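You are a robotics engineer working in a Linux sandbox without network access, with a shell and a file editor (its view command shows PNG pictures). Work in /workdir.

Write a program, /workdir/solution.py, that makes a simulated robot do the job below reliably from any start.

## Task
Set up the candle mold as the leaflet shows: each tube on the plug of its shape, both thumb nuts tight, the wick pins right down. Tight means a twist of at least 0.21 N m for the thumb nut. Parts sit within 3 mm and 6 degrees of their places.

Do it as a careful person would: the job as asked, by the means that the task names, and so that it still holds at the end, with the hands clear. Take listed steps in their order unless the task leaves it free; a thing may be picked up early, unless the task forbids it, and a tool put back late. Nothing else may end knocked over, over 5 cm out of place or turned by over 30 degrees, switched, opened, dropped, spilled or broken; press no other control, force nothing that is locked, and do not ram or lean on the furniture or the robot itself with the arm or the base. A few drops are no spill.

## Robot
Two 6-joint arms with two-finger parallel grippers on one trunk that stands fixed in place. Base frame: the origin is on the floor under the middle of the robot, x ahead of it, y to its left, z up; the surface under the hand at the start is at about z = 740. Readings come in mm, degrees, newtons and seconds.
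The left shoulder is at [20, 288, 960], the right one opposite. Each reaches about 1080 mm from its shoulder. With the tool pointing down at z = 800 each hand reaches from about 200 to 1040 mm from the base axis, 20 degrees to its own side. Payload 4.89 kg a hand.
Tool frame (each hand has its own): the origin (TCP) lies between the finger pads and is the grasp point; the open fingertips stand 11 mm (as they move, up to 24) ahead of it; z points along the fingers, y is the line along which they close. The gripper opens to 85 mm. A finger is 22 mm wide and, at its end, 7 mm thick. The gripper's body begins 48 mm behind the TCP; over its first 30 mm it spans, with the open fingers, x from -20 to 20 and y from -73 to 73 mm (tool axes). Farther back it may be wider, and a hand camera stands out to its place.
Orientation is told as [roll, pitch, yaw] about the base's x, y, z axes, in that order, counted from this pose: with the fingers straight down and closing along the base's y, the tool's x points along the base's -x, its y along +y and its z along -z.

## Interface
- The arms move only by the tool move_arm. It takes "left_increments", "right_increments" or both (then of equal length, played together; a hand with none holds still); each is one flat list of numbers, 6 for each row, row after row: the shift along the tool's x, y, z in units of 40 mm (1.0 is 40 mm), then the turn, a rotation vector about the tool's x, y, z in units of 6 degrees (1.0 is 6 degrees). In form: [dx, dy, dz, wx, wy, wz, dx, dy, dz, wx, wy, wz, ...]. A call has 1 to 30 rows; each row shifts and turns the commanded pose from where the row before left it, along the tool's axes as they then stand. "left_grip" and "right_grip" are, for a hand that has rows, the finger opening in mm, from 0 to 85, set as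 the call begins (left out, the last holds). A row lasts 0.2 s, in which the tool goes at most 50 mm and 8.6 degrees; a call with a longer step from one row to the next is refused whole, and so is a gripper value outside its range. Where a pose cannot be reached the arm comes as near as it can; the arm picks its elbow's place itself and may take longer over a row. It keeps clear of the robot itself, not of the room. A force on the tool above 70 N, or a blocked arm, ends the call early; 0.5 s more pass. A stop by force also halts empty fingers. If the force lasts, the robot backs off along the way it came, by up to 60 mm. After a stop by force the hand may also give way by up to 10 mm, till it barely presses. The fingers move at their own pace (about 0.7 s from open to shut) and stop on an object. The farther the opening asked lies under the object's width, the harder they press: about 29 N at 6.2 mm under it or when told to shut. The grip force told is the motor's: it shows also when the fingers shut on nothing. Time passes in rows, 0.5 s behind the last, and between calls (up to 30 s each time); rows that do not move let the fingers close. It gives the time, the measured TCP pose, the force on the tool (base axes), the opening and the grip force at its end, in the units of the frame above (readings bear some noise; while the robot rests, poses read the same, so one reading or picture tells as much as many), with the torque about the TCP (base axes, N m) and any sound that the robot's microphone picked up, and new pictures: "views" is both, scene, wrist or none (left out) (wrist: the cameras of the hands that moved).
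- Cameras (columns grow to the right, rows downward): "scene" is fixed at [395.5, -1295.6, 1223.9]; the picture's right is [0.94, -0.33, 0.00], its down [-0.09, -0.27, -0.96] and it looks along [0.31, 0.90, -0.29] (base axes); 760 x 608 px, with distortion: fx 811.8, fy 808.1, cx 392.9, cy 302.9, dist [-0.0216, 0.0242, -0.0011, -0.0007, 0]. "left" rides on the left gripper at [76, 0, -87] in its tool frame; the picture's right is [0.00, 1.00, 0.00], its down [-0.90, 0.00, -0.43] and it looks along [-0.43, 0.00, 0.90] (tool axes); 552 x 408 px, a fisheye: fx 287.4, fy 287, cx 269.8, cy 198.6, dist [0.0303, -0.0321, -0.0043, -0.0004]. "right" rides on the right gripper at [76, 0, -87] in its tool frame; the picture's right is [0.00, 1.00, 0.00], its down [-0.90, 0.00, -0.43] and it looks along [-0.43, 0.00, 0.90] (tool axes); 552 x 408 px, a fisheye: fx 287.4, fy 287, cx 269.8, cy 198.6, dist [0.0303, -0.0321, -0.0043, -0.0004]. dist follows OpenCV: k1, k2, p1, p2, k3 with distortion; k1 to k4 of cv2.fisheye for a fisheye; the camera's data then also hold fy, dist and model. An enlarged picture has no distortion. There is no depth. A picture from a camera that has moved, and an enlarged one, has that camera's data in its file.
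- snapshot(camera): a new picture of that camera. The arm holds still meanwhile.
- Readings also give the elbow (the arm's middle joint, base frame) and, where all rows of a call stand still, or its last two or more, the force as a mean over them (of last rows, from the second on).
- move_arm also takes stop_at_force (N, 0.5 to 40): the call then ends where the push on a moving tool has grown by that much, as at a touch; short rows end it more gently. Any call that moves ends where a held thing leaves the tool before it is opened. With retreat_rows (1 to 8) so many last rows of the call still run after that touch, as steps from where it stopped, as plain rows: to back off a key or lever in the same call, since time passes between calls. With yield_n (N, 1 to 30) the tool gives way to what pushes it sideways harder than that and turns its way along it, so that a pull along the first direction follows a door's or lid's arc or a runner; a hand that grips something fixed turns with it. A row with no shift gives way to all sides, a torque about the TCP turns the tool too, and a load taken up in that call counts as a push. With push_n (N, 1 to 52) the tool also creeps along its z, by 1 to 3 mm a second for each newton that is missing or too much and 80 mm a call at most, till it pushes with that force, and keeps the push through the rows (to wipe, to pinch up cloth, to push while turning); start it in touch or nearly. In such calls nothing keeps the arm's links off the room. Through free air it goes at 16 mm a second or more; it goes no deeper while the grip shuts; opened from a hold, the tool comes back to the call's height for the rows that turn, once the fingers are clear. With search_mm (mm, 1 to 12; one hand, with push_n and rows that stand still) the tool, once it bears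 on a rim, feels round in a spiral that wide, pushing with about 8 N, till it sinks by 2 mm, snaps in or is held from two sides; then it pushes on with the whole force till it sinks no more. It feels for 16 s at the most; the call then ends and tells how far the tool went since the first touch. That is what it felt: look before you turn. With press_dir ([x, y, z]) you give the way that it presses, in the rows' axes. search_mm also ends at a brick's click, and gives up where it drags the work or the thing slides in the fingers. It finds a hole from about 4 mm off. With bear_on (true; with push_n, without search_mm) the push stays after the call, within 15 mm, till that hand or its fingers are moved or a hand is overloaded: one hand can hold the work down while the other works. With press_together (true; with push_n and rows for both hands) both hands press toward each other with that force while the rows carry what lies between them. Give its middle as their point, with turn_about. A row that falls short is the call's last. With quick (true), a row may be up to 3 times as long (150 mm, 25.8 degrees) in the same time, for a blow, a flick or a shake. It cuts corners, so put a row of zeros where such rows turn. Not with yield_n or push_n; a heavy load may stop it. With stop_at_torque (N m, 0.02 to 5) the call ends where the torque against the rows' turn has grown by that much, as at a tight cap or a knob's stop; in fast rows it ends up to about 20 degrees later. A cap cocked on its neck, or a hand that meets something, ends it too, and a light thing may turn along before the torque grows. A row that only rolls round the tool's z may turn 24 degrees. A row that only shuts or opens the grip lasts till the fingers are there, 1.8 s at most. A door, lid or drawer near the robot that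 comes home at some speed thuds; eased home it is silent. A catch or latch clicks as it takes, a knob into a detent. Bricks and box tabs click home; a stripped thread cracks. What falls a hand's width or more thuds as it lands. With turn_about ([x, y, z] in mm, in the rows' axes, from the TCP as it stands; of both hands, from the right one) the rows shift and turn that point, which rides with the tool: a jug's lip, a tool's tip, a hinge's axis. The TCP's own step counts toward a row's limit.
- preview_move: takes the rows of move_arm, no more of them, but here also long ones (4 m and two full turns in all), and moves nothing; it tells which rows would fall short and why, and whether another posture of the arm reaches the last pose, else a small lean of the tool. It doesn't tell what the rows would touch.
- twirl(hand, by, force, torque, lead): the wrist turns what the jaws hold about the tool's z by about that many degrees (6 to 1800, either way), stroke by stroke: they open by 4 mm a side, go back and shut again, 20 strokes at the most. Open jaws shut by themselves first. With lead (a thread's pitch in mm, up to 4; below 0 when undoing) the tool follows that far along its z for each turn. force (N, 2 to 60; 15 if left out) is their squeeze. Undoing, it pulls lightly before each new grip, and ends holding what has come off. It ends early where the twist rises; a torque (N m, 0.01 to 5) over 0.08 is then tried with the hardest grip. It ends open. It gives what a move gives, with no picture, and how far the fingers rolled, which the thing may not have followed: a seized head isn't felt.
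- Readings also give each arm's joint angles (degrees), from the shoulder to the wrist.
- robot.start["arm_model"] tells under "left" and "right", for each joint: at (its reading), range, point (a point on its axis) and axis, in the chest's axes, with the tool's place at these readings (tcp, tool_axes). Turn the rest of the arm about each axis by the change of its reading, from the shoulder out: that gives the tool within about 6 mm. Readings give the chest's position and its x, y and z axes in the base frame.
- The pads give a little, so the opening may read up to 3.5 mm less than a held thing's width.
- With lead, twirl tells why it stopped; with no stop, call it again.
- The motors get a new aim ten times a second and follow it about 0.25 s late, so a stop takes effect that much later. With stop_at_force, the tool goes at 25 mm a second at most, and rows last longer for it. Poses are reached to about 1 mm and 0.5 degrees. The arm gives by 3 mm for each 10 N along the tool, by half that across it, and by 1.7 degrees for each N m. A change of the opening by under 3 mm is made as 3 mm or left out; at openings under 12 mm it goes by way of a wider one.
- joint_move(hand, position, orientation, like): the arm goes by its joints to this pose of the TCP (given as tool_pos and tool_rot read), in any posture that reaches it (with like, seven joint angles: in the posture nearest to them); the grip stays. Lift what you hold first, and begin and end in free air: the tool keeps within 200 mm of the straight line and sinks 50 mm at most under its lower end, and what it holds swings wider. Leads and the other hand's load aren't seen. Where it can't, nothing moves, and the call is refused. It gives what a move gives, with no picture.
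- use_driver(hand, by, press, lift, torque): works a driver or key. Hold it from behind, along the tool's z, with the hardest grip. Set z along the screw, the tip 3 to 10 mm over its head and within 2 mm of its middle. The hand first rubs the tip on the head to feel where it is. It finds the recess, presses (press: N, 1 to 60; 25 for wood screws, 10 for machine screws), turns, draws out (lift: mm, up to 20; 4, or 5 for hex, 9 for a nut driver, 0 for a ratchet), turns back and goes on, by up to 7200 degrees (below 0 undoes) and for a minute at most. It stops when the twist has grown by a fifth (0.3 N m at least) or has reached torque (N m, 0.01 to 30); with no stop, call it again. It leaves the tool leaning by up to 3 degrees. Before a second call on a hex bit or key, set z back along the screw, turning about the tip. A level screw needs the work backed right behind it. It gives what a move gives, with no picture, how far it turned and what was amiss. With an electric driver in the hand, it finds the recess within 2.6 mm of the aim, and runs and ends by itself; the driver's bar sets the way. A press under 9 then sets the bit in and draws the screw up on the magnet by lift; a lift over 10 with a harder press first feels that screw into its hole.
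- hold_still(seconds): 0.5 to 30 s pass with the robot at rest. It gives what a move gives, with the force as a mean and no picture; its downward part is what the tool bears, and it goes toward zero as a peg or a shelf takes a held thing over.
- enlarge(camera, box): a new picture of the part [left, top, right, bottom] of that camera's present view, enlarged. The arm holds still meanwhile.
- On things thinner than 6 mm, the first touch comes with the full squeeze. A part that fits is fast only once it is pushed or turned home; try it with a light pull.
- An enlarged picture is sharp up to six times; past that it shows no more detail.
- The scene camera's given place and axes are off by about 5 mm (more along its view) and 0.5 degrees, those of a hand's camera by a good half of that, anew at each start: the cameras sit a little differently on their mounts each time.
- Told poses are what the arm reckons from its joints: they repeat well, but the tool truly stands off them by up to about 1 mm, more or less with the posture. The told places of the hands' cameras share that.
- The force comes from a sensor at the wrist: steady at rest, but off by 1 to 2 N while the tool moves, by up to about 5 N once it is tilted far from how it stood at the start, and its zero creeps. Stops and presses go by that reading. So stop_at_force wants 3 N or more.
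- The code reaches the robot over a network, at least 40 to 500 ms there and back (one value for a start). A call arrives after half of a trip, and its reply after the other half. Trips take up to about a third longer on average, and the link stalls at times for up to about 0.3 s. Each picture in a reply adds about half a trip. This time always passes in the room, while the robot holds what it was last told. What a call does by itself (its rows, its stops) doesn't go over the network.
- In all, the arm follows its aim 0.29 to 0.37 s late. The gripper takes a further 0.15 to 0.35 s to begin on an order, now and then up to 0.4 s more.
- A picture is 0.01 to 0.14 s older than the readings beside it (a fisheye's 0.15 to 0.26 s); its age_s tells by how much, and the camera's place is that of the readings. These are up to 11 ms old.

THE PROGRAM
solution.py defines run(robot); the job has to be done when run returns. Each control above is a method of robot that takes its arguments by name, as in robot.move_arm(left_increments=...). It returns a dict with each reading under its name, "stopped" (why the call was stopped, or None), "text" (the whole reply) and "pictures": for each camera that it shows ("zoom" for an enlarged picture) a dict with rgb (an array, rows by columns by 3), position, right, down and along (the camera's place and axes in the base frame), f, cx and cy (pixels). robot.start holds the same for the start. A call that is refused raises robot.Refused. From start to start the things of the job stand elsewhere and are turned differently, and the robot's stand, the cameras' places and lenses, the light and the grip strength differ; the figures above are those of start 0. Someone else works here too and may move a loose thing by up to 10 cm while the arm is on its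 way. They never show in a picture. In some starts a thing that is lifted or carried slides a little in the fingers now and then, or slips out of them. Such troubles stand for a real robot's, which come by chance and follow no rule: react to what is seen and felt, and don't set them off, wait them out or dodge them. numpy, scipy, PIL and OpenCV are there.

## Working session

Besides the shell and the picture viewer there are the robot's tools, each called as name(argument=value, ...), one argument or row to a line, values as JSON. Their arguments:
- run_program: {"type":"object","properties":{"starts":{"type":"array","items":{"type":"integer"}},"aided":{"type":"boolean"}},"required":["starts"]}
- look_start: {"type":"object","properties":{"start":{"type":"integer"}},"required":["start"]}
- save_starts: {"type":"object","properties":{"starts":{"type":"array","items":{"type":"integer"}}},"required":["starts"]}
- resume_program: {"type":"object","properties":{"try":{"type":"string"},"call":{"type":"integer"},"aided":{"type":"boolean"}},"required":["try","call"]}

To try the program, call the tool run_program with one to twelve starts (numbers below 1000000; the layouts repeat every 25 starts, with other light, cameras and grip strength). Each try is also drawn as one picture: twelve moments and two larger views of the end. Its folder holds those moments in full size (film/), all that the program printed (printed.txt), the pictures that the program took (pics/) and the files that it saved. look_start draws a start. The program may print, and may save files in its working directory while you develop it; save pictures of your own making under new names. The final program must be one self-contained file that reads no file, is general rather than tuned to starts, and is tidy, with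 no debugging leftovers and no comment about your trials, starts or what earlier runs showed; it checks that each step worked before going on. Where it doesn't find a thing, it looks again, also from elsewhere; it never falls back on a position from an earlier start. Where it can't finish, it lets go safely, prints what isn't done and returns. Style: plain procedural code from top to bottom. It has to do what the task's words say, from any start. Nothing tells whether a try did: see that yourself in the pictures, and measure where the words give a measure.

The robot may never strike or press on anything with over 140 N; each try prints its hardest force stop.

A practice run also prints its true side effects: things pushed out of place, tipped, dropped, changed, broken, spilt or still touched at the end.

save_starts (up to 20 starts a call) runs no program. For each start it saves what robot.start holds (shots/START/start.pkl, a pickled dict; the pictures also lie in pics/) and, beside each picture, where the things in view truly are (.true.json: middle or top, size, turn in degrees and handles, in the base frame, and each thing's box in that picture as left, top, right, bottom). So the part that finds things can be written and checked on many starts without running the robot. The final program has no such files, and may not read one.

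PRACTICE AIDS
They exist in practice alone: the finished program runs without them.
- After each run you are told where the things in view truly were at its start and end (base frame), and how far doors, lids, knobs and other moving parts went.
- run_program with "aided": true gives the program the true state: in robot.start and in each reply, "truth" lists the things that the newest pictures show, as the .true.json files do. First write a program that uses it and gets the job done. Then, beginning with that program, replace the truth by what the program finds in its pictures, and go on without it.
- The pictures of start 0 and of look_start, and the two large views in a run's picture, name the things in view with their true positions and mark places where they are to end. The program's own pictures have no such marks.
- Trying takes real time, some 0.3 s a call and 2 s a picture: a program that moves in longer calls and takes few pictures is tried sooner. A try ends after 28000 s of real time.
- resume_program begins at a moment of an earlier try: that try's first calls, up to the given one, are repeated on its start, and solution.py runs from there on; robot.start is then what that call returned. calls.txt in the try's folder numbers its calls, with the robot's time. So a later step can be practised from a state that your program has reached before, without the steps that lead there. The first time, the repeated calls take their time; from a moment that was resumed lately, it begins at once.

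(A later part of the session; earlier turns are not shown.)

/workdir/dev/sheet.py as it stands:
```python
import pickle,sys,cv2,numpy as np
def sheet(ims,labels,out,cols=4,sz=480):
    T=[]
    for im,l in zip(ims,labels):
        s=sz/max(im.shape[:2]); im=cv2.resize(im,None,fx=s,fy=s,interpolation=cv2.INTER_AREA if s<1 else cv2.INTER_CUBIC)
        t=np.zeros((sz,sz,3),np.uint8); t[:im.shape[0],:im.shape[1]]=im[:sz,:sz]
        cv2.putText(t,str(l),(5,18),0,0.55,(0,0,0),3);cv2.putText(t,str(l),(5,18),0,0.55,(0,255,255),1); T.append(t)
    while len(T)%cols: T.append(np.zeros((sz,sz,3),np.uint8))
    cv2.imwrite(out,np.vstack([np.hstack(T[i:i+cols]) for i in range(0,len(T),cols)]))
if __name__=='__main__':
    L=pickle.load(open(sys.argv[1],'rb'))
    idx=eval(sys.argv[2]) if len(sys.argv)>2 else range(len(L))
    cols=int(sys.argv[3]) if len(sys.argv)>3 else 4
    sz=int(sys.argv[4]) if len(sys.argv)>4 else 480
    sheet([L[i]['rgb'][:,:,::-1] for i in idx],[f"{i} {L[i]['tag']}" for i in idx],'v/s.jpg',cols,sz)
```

View /workdir/v/s.jpg

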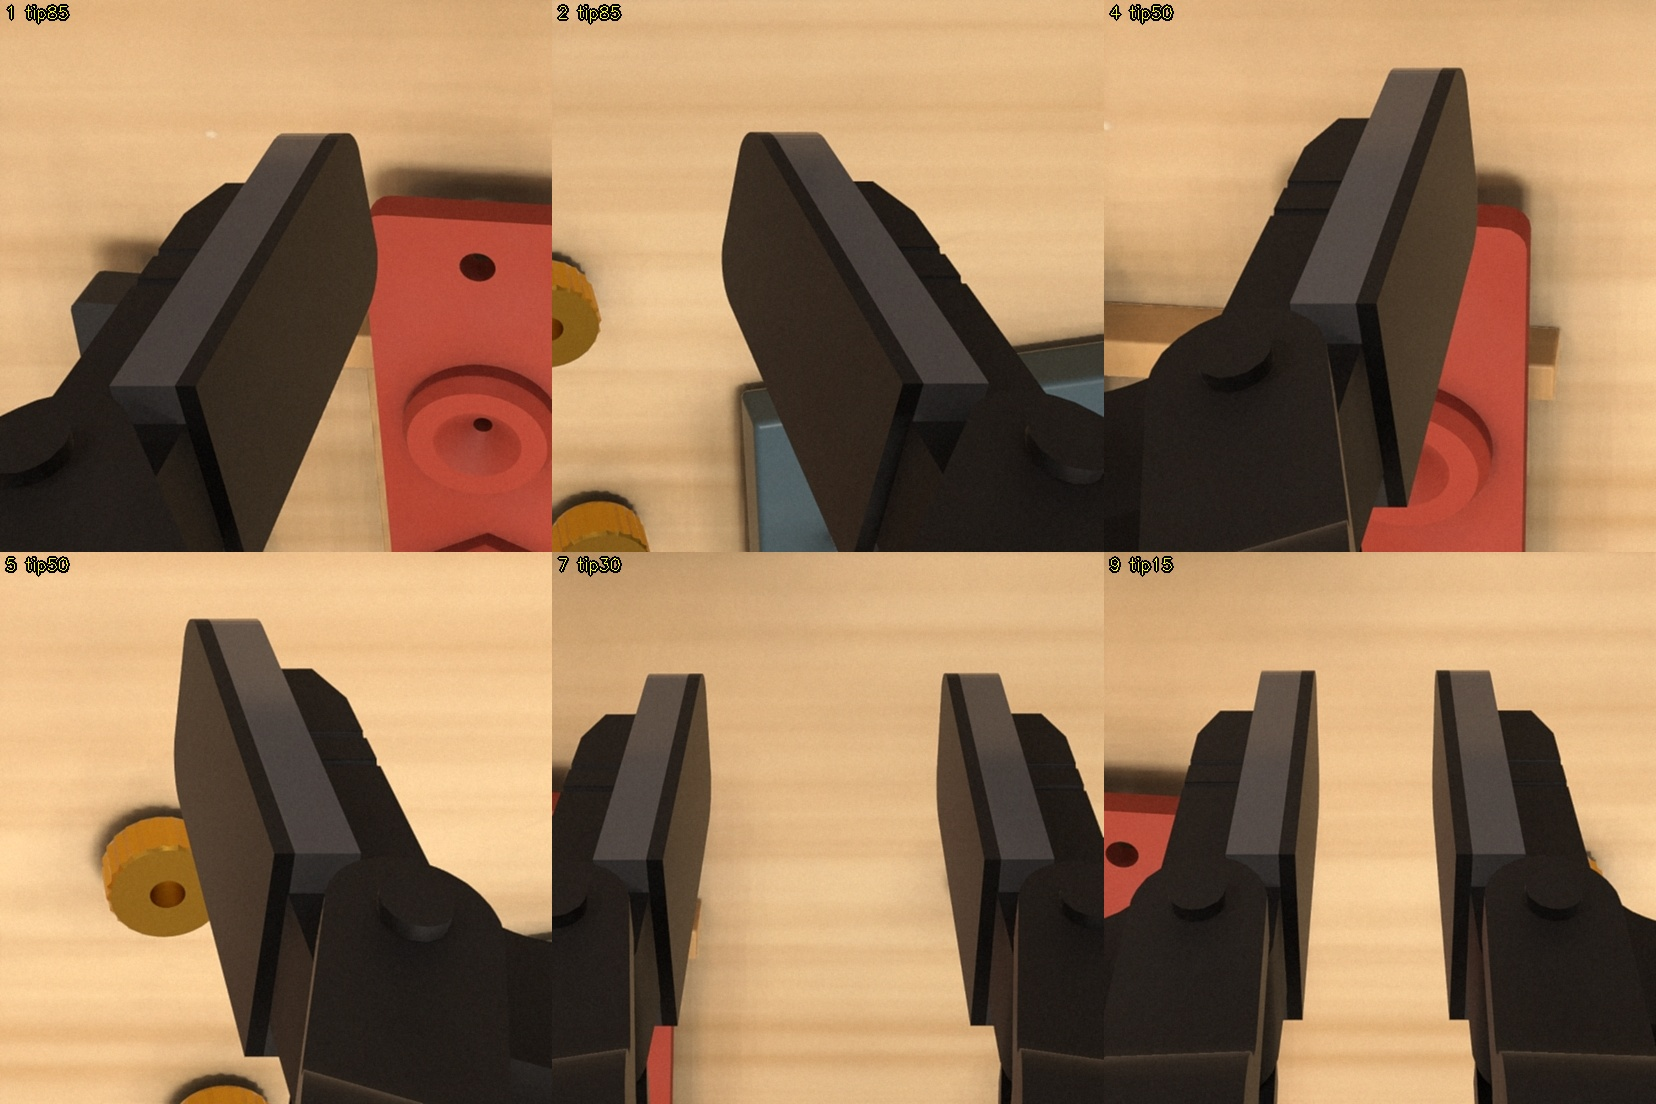

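```bash
cd /workdir && ls . dev runs && cat dev/x0.py && cat dev/fit0.py && cat show.py
```

```text
.:
dev
mont.py
pics
runs
shots
show.py
solution.py
start0
v

dev:
C0.pkl
fit0.py
fit1.py
fit2.py
g.py
rect.py
sheet.py
x0.py

runs:
003_start0
004_start0
005_start0
006_start0
006_start1
006_start10
006_start11
006_start2
006_start3
006_start4
006_start5
006_start6
006_start7
006_start8
006_start9
007_start13
007_start14
007_start15
007_start16
007_start17
007_start18
007_start19
007_start20
007_start21
007_start22
007_start23
007_start24
008_start0
import numpy as np, cv2, pickle, time
from scipy.spatial.transform import Rotation as Rot
R0=np.diag([-1.,1,-1])
S={}
LOG=[]
def ori(yaw,tilt=0,roll=0):
    return Rot.from_euler('xyz',[roll,-tilt,yaw],degrees=True).as_matrix()@R0
def pose(h):
    r=S['r']
    return np.array(r[h+'_tool_pos'],float),Rot.from_euler('xyz',r[h+'_tool_rot'],degrees=True).as_matrix()@R0
def call(name,**k):
    r=getattr(S['robot'],name)(**k)
    if 'clock' in r: S['r']=r
    return r
def go(h,p,R,grip=None,step=40,turn=8,still=0,**k):
    p0,Ra=pose(h)
    w=Rot.from_matrix(Ra.T@R).as_rotvec()
    d=np.asarray(p,float)-p0
    n=max(1,int(np.ceil(max(np.linalg.norm(d)/step,np.degrees(np.linalg.norm(w))/turn))))
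    rows=[]
    for i in range(n):
        Ri=Ra@Rot.from_rotvec(w*i/n).as_matrix()
        rows.append(list(Ri.T@d/n/40)+list(np.degrees(w)/n/6))
    rows+=[[0]*6]*still
    for i in range(0,len(rows),30):
        a={h+'_increments':[float(x) for r in rows[i:i+30] for x in r]}
        if grip is not None: a[h+'_grip']=grip
        r=call('move_arm',**a,**k)
        if r['stopped']: print('stopped',r['stopped']);break
    return r
def rec(pic,tag,h):
    d=dict(pic); d['tag']=tag; d['hand']=h; d['read']={k:v for k,v in S['r'].items() if k not in('pictures','text')}
    LOG.append(d); return d
def snap(h,tag=''):
    return rec(S['robot'].snapshot(camera=h)['pictures'][h],tag,h)
def pix(c,P):
    q=np.array([c['right'],c['down'],c['along']])@(np.asarray(P,float)-c['position'])
    th=np.arctan2(np.hypot(q[0],q[1]),q[2]);k=c['dist']
    td=th*(1+k[0]*th**2+k[1]*th**4+k[2]*th**6+k[3]*th**8)
    s=td/np.hypot(q[0],q[1])
    return np.array([c['cx']+c['f']*q[0]*s,c['cy']+c['fy']*q[1]*s])
def zoom(h,c,P,half,tag=''):
    u=pix(c,P); box=[max(0,u[0]-half),max(0,u[1]-half),min(552,u[0]+half),min(408,u[1]+half)]
    box=[int(x) for x in box]
    r=S['robot'].enlarge(camera=h,box=box)
    d=rec(r['pictures']['zoom'],tag,h); d['box']=box
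    print(tag,box,r['text'],d['f'],d['cx'],d['cy'])
    return d
def save(name='log.pkl'):
    pickle.dump(LOG,open(name,'wb'))
def show(h,r=None):
    r=r or S['r']
    print(r['clock'],r['stopped'],*[r[h+k] for k in('_tool_pos','_tool_rot','_contact_force','_torque','_finger_gap','_grasp_force','_joint angles')])
"""offline geometry + calibration study"""
import pickle,cv2,numpy as np,sys
from scipy.spatial.transform import Rotation as Rot
from scipy.optimize import least_squares
sys.path.insert(0,'dev')
from sheet import sheet
def frame(p=(0,0,0),w=(0,0,0)):
    T=np.eye(4);T[:3,:3]=Rot.from_rotvec(np.radians(w)).as_matrix();T[:3,3]=p;return T
inv=np.linalg.inv
def app(T,P): return P@T[:3,:3].T+T[:3,3]
def mkview(c):
    T=np.eye(4);R=np.array([c['right'],c['down'],c['along']]).T
    u,_,vt=np.linalg.svd(R);T[:3,:3]=u@vt;T[:3,3]=c['position']
    h=c['hand'];r=c['read']
    tool=np.eye(4);tool[:3,:3]=Rot.from_euler('xyz',r[h+'_tool_rot'],degrees=True).as_matrix()@np.diag([-1.,1,-1]);tool[:3,3]=r[h+'_tool_pos']
    return dict(T=T,f=c['f'],fy=c.get('fy',c['f']),cx=c['cx']-.5,cy=c['cy']-.5,dist=c['dist'] if c.get('model')=='fisheye' else None,img=cv2.GaussianBlur(c['rgb'].astype(np.float32),(0,0),0.7),rgb=c['rgb'],hand=h,tool=tool,gap=r[h+'_finger_gap'],tag=c['tag'])
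def pix(v,q,fs=1,off=0):
    if v['dist'] is None: s=1/q[:,2]
    else:
        r=np.hypot(q[:,0],q[:,1]);th=np.arctan2(r,q[:,2]);k=v['dist']
        s=th*(1+k[0]*th**2+k[1]*th**4+k[2]*th**6+k[3]*th**8)/r
    return np.stack([v['cx']+off+fs*v['f']*q[:,0]*s,v['cy']+off+fs*v['fy']*q[:,1]*s],-1)
def ring(shape,r,x,z,n=48):
    if shape==0:
        a=np.arange(n)*2*np.pi/n;O=np.stack([np.cos(a),np.sin(a),0*a],1);X=O*r
    else:
        m=n//shape;a=np.repeat((np.arange(shape))*2*np.pi/shape+np.pi/2,m);O=np.stack([np.cos(a),np.sin(a),0*a],1)
        t=np.tile(np.linspace(-.8,.8,m),shape)*np.tan(np.pi/shape)*r
        X=O*r+np.cross([0,0,1],O)*t[:,None]
    return X+[x,0,z],np.cross([0,0,1],O),O
def slab(L,W,rc,z0,z1,eye,step=3):
    out=[]
    for O,d,h in (((1,0,0),L/2,W/2),((-1,0,0),L/2,W/2),((0,1,0),W/2,L/2),((0,-1,0),W/2,L/2)):
        O=np.array(O,float);D=np.cross([0,0,1],O)
        n=int(round(2*round(h,-1)/step));t=np.linspace(-h+rc+1,h-rc-1,max(n,8))
        X=O*d+D*t[:,None]+[0,0,z0 if eye@O>d else z1]
        out.append((X,np.tile(D,(len(t),1)),np.tile(O,(len(t),1))))
    return [np.vstack(a) for a in zip(*out)]
def rod(x,r,z0,z1,eye,n=12):
    e=eye[:2]-[x,0];d=np.hypot(*e);a0=np.arctan2(e[1],e[0]);b=np.arccos(min(1,r/d))
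    out=[]
    for a in(a0+b,a0-b):
        O=np.array([np.cos(a),np.sin(a),0]);z=np.linspace(z0,z1,n)
        out.append((O*r+[x,0,0]+z[:,None]*[0,0,1],np.tile([0,0,1.],(n,1)),np.tile(O,(n,1))))
    return [np.vstack(a) for a in zip(*out)]
LUM=(.4,.4,.2);RED=(1,-1.25,0);BLUE=(-1,0,1);ANY=(0,0,0);DARK=(-.4,-.4,-.2)
def pack(items):
    X=np.vstack([e[0][0] for e in items]);D=np.vstack([e[0][1] for e in items]);O=np.vstack([e[0][2] for e in items])
    W=np.vstack([np.tile(e[1],(len(e[0][0]),1)) for e in items]);g=np.concatenate([[i]*len(e[0][0]) for i,e in enumerate(items)])
    return X,D,O,W,g
def seal(G,eye):
    it=[(slab(G['L'],G['W'],6,0,G['t'],eye),RED)]
    for s in(-1,1): it.append((ring(0,G['rh'],s*G['xh'],G['t'],24),DARK))
    for sh,s in((0,-1),(6,0),(4,1)):
        it.append((ring(sh,G['rp%d'%sh],s*G['xp'],G['H']),LUM))
        it.append((ring(sh,G['rf'],s*G['xp'],G['H'],36),DARK))
    return pack(it)
def base(G,eye):
    it=[(slab(G['L'],G['W'],3,G['z0'],G['t'],eye),BLUE)]
    for s in(-1,1):
        it.append((ring(0,G['rt'],s*G['xh'],G['H'],24),ANY))
        it.append((rod(s*G['xh'],G['rs'],G['H']-20,G['H']-3,eye),ANY))
        it.append((rod(s*G['xh'],G['rs2'],20,G['H']-30,eye,20),ANY))
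    return pack(it)
def hidden(v,P,eye):
    q=app(inv(v['tool']),P);e=app(inv(v['tool']),eye[None])[0];g=v['gap']/2;tip=np.interp(v['gap'],[0,15,29,50,58,85],[24,24.2,23.7,21.2,19.5,11])
    hid=np.zeros(len(P),bool)
    for lo,hi in [((-13,g-1.5,-60),(13,g+15,tip+1.5)),((-13,-g-15,-60),(13,-g+1.5,tip+1.5)),((-22,g-12,-90),(22,80,tip-33)),((-22,-80,-90),(22,-g+12,tip-33)),((-22,-70,-120),(22,70,-44))]:
        a=(np.array(lo)-e)/(q-e);b=(np.array(hi)-e)/(q-e)
        t0=np.minimum(a,b).max(1);t1=np.maximum(a,b).min(1)
        hid|=(t0<t1)&(t0<1)&(t1>0)
    return hid
def match(v,C,T,E,rng,fs=1,off=0):
    X,D,O,W,g=E;A=inv(v['T']@C)@T
    q=app(A,X);u=pix(v,q,fs,off);t=pix(v,app(A,X+.1*D),fs,off)-u;o=pix(v,app(A,X+.1*O),fs,off)-u
    t/=np.linalg.norm(t,axis=1)[:,None];n=np.stack([t[:,1],-t[:,0]],1);n*=np.sign((n*o).sum(1))[:,None]
    ppm=np.median(v['f']/np.linalg.norm(q,axis=1));K=max(2,int(np.ceil(rng*ppm)))+2
    h,w=v['img'].shape[:2]
    ok=(q[:,2]>0)&(u[:,0]>K)&(u[:,0]<w-K)&(u[:,1]>K)&(u[:,1]<h-K)&~hidden(v,app(T,X),(v['T']@C)[:3,3])
    idx=np.nonzero(ok)[0]
    if not len(idx): return idx,u[idx],n[idx],np.zeros(0),ppm
    s=np.arange(-K,K+.01,.5);prof=0
    for a in(-1.5,0,1.5):
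        m=(u[idx]+a*t[idx])[:,None]+s[None,:,None]*n[idx][:,None]
        prof=prof+cv2.remap(v['img'],m[...,0].astype(np.float32),m[...,1].astype(np.float32),cv2.INTER_CUBIC)/3
    d=prof[:,:-4]-prof[:,4:];s=s[2:-2]
    mag=np.linalg.norm(d,axis=2);gate=(d*W[idx][:,None]).sum(2)>=0
    pk=(mag[:,1:-1]>=mag[:,:-2])&(mag[:,1:-1]>mag[:,2:])&gate[:,1:-1]
    sc=pk*np.minimum(mag[:,1:-1],60)*np.exp(-(s[1:-1]/K)**2*1.5)
    j=sc.argmax(1)+1;i=np.arange(len(idx));a,b,c=mag[i,j-1],mag[i,j],mag[i,j+1]
    dd=s[j]+.25*(a-c)/np.minimum(a-2*b+c,-1e-6);good=(sc.max(1)>0)&(b>7)
    return idx[good],(u[idx]+dd[:,None]*n[idx])[good],n[idx][good],b[good],ppm
def bundle(model,G,T,views,freeG=(),cal=True,sched=(5,3,1.5,1,.6,.5),perview=0,Cs=None,lens=False):
    hands=sorted({v['hand'] for v in views});G=dict(G)
    x=np.zeros(6+6*len(hands)+len(freeG)+2+(6*len(views) if perview else 0))
    def un(x):
        C={h:(Cs[h] if Cs else np.eye(4))@frame(x[6+6*i:9+6*i],x[9+6*i:12+6*i]) for i,h in enumerate(hands)}
        k=6+6*len(hands);g=dict(G)
        for i,nm in enumerate(freeG): g[nm]=G[nm]+x[k+i]
        return T@frame(x[:3],x[3:6]),C,g,1+x[k+len(freeG)]/100,x[k+len(freeG)+1]
    for it,rng in enumerate(sched):
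        Tc,C,g,fs,off=un(x);M=[]
        for v in views:
            eye=(inv(Tc)@v['T']@C[v['hand']])[:3,3]
            M.append((eye,match(v,C[v['hand']],Tc,model(g,eye),rng,fs,off)))
        def res(x,split=False):
            Tc,C,g,fs,off=un(x);out=[]
            for v,(eye,(idx,u,n,b,ppm)) in zip(views,M):
                X=model(g,eye)[0][idx]
                out.append(((pix(v,app(inv(v['T']@C[v['hand']])@Tc,X),fs,off)-u)*n).sum(1)/ppm*(1 if v['dist'] is None else .4))
            if split: return out
            k=6+6*len(hands)
            return np.concatenate(out+[x[6:k]*(.01 if cal else 100),x[k:k+len(freeG)]*(.01 if it>=2 else 100),x[k+len(freeG):]*(.01 if lens and it>=2 else 100)])
        for _ in range(2):
            r=res(x);J=np.stack([(res(x+1e-3*e)-r)/1e-3 for e in np.eye(len(x))],1);dx=np.zeros(len(x))
            for k in range(8):
                w=1/(1+((r+J@dx)/(rng/4))**2);w[-(len(x)-6):]=1
                dx=-np.linalg.solve((J*w[:,None]).T@J+1e-9*np.eye(len(x)),(J*w[:,None]).T@r)
            x+=dx
    Tc,C,g,fs,off=un(x)
    rs=res(x,True)
    return Tc,C,g,fs,off,rs,M
def draw(v,C,T,E,fs=1,off=0):
    im=v['rgb'][:,:,::-1].copy()
    for u in pix(v,app(inv(v['T']@C)@T,E[0]),fs,off):
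        if 0<=u[0]<im.shape[1]-1 and 0<=u[1]<im.shape[0]-1: im[int(round(u[1])),int(round(u[0]))]=(0,255,0)
    return im
def pr(T): return np.round(T[:3,3],2),np.round(Rot.from_matrix(T[:3,:3]).as_euler('xyz',degrees=True),3)
SG=dict(L=280,W=58,t=8,rh=4.6,xh=125,rp0=19,rp6=19,rp4=19,rf=12,xp=66,H=16)
BG=dict(L=300,W=100,z0=3,t=15,rt=3,xh=125,H=131,rs=4,rs2=4)
if __name__=='__main__':
    np.set_printoptions(suppress=True,linewidth=200)
    L=pickle.load(open('runs/005_start0/log.pkl','rb'))
    V=[mkview(c) for c in L if c['tag'] in('sealF','sealZ')]
    T=frame([802,-381,754],[0,0,-4.3])
    for lens in(False,True):
        T1,C,g,fs,off,rs,M=bundle(seal,SG,T,V,[k for k in SG if k!='L'],lens=lens)
        print(pr(T1),pr(C['right']),{k:round(float(a),2) for k,a in g.items()},fs,off)
        print([round(float(np.median(abs(r))),2) for r in rs])
    # per view pose
    for v in V:
        T2,_,_,_,_,rs,_=bundle(seal,g,T1,[v],cal=False,Cs=C,sched=(1,.6,.5))
        print(v['tag'],pr(inv(T1)@T2),round(float(np.median(abs(rs[0]))),3),len(rs[0]))
    pickle.dump(C,open('dev/C0.pkl','wb'))
    sheet([draw(v,C['right'],T1,seal(g,(inv(T1)@v['T'])[:3,3]),fs,off) for v in V[:6]],range(6),'v/s.jpg',3,640)
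import json,glob,pickle,sys
import numpy as np
for s in range(25):
    d=pickle.load(open(f'shots/{s}/start.pkl','rb'))
    if s==0:
        for k,v in d.items():
            if k not in('pictures',): print(k,':',v)
        print({k:{a:(b if a!='rgb' else b.shape) for a,b in v.items()} for k,v in d['pictures'].items()})
    print('==',s,d['left_tool_pos'],d['right_tool_pos'],np.round(d['pictures']['scene']['position']),np.round(d['pictures']['scene']['along'],2))
    seen={}
    for c in('scene','left','right'):
        for t in json.load(open(f'shots/{s}/pics/000_{c}.true.json'))['things']:
            seen[(t['name'],tuple(t['centre']))]=t
    for k,t in sorted(seen.items()):
        print('   ',t['name'],t['centre'],t['size'],t['yaw'],t['tilt'],t['foot_top_z'])
```

View /workdir/start0/pics/000_scene.png

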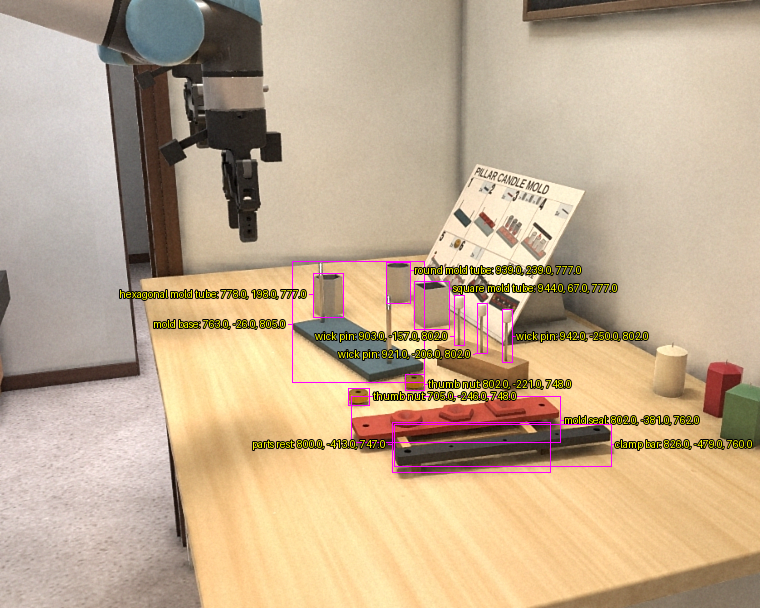

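```bash
cd /workdir && cat dev/sheet.py && python3 - <<'E'
import json
for s in range(25):
    seen={}
    for c in('scene','left','right'):
        for t in json.load(open(f'shots/{s}/pics/000_{c}.true.json'))['things']:
            seen[(t['name'],tuple(t['centre']))]=t
    ab={'mold base':'B','mold seal':'S','clamp bar':'bar','parts rest':'R','thumb nut':'n','wick pin':'p','hexagonal mold tube':'H','round mold tube':'O','square mold tube':'Q'}
    print(s,' '.join(f"{ab[t['name']]}({t['centre'][0]:.0f},{t['centre'][1]:.0f}"+(f",{t['yaw']:.0f}" if ab[t['name']] in('B','S','bar') else '')+")" for k,t in sorted(seen.items()) if t['name'] in ab and ab[t['name']]!='R'))
print(json.load(open(f'shots/0/pics/000_scene.true.json')))
E
python3 dev/sheet.py runs/006_start0/log.pkl "[0,1,2,3,4,5]" 3 552
```

```text
import pickle,sys,cv2,numpy as np
def sheet(ims,labels,out,cols=4,sz=480):
    T=[]
    for im,l in zip(ims,labels):
        s=sz/max(im.shape[:2]); im=cv2.resize(im,None,fx=s,fy=s,interpolation=cv2.INTER_AREA if s<1 else cv2.INTER_CUBIC)
        t=np.zeros((sz,sz,3),np.uint8); t[:im.shape[0],:im.shape[1]]=im[:sz,:sz]
        cv2.putText(t,str(l),(5,18),0,0.55,(0,0,0),3);cv2.putText(t,str(l),(5,18),0,0.55,(0,255,255),1); T.append(t)
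    while len(T)%cols: T.append(np.zeros((sz,sz,3),np.uint8))
    cv2.imwrite(out,np.vstack([np.hstack(T[i:i+cols]) for i in range(0,len(T),cols)]))
if __name__=='__main__':
    L=pickle.load(open(sys.argv[1],'rb'))
    idx=eval(sys.argv[2]) if len(sys.argv)>2 else range(len(L))
    cols=int(sys.argv[3]) if len(sys.argv)>3 else 4
    sz=int(sys.argv[4]) if len(sys.argv)>4 else 480
    sheet([L[i]['rgb'][:,:,::-1] for i in idx],[f"{i} {L[i]['tag']}" for i in idx],'v/s.jpg',cols,sz)
0 bar(826,-479,174) H(778,198) B(763,-26,-79) S(802,-381,-4) O(939,239) Q(944,67) n(705,-246) n(802,-221) p(903,-157) p(921,-206) p(942,-250)
1 bar(833,-611,-138) H(937,-41) B(732,-109,97) S(845,-440,0) O(864,181) Q(919,92) n(649,-362) n(778,-368) p(880,-230) p(881,-179) p(883,-279)
2 bar(858,-564,-8) H(839,92) B(674,-65,-21) S(927,-423,170) O(739,192) Q(929,89) n(703,-306) n(729,-249) p(893,-77) p(903,-128) p(916,-174)
3 bar(869,-620,180) H(696,53) B(679,-136,158) S(843,-413,-2) O(881,120) Q(927,-50) n(628,-280) n(744,-306) p(903,-290) p(911,-241) p(923,-191)
4 bar(799,-455,-175) H(756,241) B(743,-44,-178) S(805,-359,-13) O(882,203) Q(796,125) n(721,-148) n(811,-317) p(910,-212) p(910,-161) p(914,-260)
5 bar(815,-539,-4) H(720,22) B(654,-173,-177) S(820,-462,-4) O(767,177) Q(822,-52) n(684,-390) n(716,-332) p(891,-136) p(898,-187) p(909,-234)
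6 bar(737,-549,32) H(704,124) B(690,-97,26) S(875,-375,-9) O(736,209) Q(876,246) n(613,-267) n(912,-275) p(893,-181) p(897,-132) p(905,-82)
7 bar(878,-597,131) H(803,156) B(766,-48,-103) S(906,-397,6) O(900,217) Q(952,77) n(666,-278) n(783,-316) p(905,-206) p(916,-256) p(931,-302)
8 bar(999,-481,-69) H(676,146) B(715,-53,8) S(709,-360,-1) O(872,293) Q(878,89) n(622,-311) n(783,-163) p(927,-213) p(940,-166) p(957,-118)
9 bar(625,-383,-107) H(909,50) B(696,-105,-16) S(991,-417,91) O(827,287) Q(914,158) n(744,-295) n(856,-251) p(917,-278) p(917,-229) p(920,-178)
10 bar(906,-541,-23) H(744,164) B(758,-62,-79) S(803,-377,177) O(775,290) Q(870,139) n(721,-273) n(777,-288) p(903,-251) p(915,-204) p(932,-155)
11 bar(876,-551,-160) H(876,101) B(674,-89,20) S(894,-363,5) O(911,262) Q(838,191) n(753,-276) n(863,-280) p(885,-164) p(886,-213) p(888,-113)
12 bar(814,-556,172) H(728,137) B(668,-108,-145) S(924,-373,7) O(833,258) Q(861,27) n(727,-279) n(880,-264) p(914,-91) p(920,-142) p(930,-190)
13 bar(811,-520,2) H(850,125) B(684,-66,149) S(860,-370,-171) O(738,218) Q(896,230) n(653,-245) n(784,-266) p(929,-265) p(946,-220) p(969,-173)
14 bar(782,-386,167) H(814,152) B(681,103,90) S(702,-156,-167) O(901,249) Q(948,135) n(769,-249) n(833,-246) p(913,-175) p(913,-124) p(918,-224)
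15 bar(812,-493,14) H(724,149) B(799,-15,-6) S(924,-380,-6) O(805,234) Q(884,127) n(706,-197) n(785,-168) p(899,-255) p(913,-208) p(931,-160)
16 bar(858,-537,13) H(801,134) B(696,-73,179) S(738,-226,167) O(922,229) Q(937,123) n(716,-319) n(814,-325) p(927,-215) p(938,-265) p(953,-312)
17 bar(838,-526,-150) H(911,118) B(686,-100,-64) S(854,-398,5) O(851,268) Q(873,6) n(742,-307) n(821,-295) p(937,-255) p(937,-206) p(940,-155)
18 bar(787,-504,-180) H(687,72) B(687,-102,-165) S(672,-373,17) O(768,211) Q(797,83) n(745,-300) n(790,-248) p(904,-221) p(905,-169) p(908,-269)
19 bar(759,-417,8) H(764,209) B(642,-23,-96) S(774,-335,-173) O(860,265) Q(868,177) n(637,-214) n(791,-207) p(789,8) p(793,-43) p(801,-92)
20 bar(942,-525,4) H(676,75) B(770,-127,-78) S(819,-432,-175) O(700,231) Q(829,112) n(707,-342) n(794,-390) p(922,-277) p(924,-325) p(925,-225)
21 bar(753,-458,-43) H(712,161) B(664,-44,-151) S(941,-279,-8) O(892,312) Q(839,168) n(641,-212) n(858,-179) p(874,-14) p(875,-65) p(879,-114)
22 bar(751,-593,-140) H(913,-36) B(702,-151,11) S(746,-460,18) O(776,293) Q(910,179) n(715,-278) n(721,-342) p(936,-334) p(942,-286) p(952,-236)
23 bar(751,-523,-106) H(829,110) B(663,40,88) S(697,-227,150) O(675,310) Q(932,171) n(738,-193) n(820,-213) p(888,-32) p(902,-81) p(919,-127)
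24 bar(848,-422,-159) H(694,141) B(691,21,-178) S(820,-544,-2) O(784,148) Q(946,227) n(709,-233) n(813,-271) p(880,-115) p(887,-166) p(897,-214)
{'time_s': 0.0, 'things': [{'name': 'mold base', 'centre': [763.0, -26.0, 805.0], 'size': [300.0, 100.0, 131.0], 'yaw': -79.0, 'tilt': 0, 'foot_top_z': [740.0, 871.0], 'box': [292, 261, 424, 382]}, {'name': 'mold seal', 'centre': [802.0, -381.0, 762.0], 'size': [280.0, 58.0, 16.0], 'yaw': -4.0, 'tilt': 0, 'foot_top_z': [754.0, 770.0], 'box': [351, 396, 560, 442]}, {'name': 'round mold tube', 'centre': [939.0, 239.0, 777.0], 'size': [49.0, 49.0, 75.0], 'yaw': -18.0, 'tilt': 0, 'foot_top_z': [740.0, 815.0], 'box': [386, 262, 410, 303]}, {'name': 'hexagonal mold tube', 'centre': [778.0, 198.0, 777.0], 'size': [58.0, 50.0, 75.0], 'yaw': -79.0, 'tilt': 0, 'foot_top_z': [740.0, 815.0], 'box': [313, 273, 343, 317]}, {'name': 'square mold tube', 'centre': [944.0, 67.0, 777.0], 'size': [50.0, 50.0, 75.0], 'yaw': 3.0, 'tilt': 0, 'foot_top_z': [740.0, 815.0], 'box': [414, 281, 449, 329]}, {'name': 'clamp bar', 'centre': [826.0, -479.0, 760.0], 'size': [280.0, 24.0, 12.0], 'yaw': 174.0, 'tilt': 0, 'foot_top_z': [754.0, 766.0], 'box': [394, 424, 611, 466]}, {'name': 'wick pin', 'centre': [903.0, -157.0, 802.0], 'size': [15.0, 15.0, 112.0], 'yaw': -67.0, 'tilt': 2, 'foot_top_z': [746.0, 858.0], 'box': [454, 295, 464, 345]}, {'name': 'wick pin', 'centre': [921.0, -206.0, 802.0], 'size': [15.0, 15.0, 112.0], 'yaw': -67.0, 'tilt': 2, 'foot_top_z': [746.0, 858.0], 'box': [477, 303, 487, 353]}, {'name': 'wick pin', 'centre': [942.0, -250.0, 802.0], 'size': [15.0, 15.0, 112.0], 'yaw': -67.0, 'tilt': 2, 'foot_top_z': [746.0, 858.0], 'box': [502, 309, 512, 362]}, {'name': 'thumb nut', 'centre': [705.0, -246.0, 748.0], 'size': [29.0, 29.0, 16.0], 'yaw':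 -55.0, 'tilt': 0, 'foot_top_z': [740.0, 756.0], 'box': [348, 388, 369, 405]}, {'name': 'thumb nut', 'centre': [802.0, -221.0, 748.0], 'size': [29.0, 29.0, 16.0], 'yaw': -92.0, 'tilt': 0, 'foot_top_z': [740.0, 756.0], 'box': [405, 374, 424, 390]}, {'name': 'parts rest', 'centre': [800.0, -413.0, 747.0], 'size': [182.0, 135.0, 14.0], 'yaw': -4.0, 'tilt': 0, 'foot_top_z': [740.0, 754.0], 'box': [392, 422, 550, 472]}]}
```

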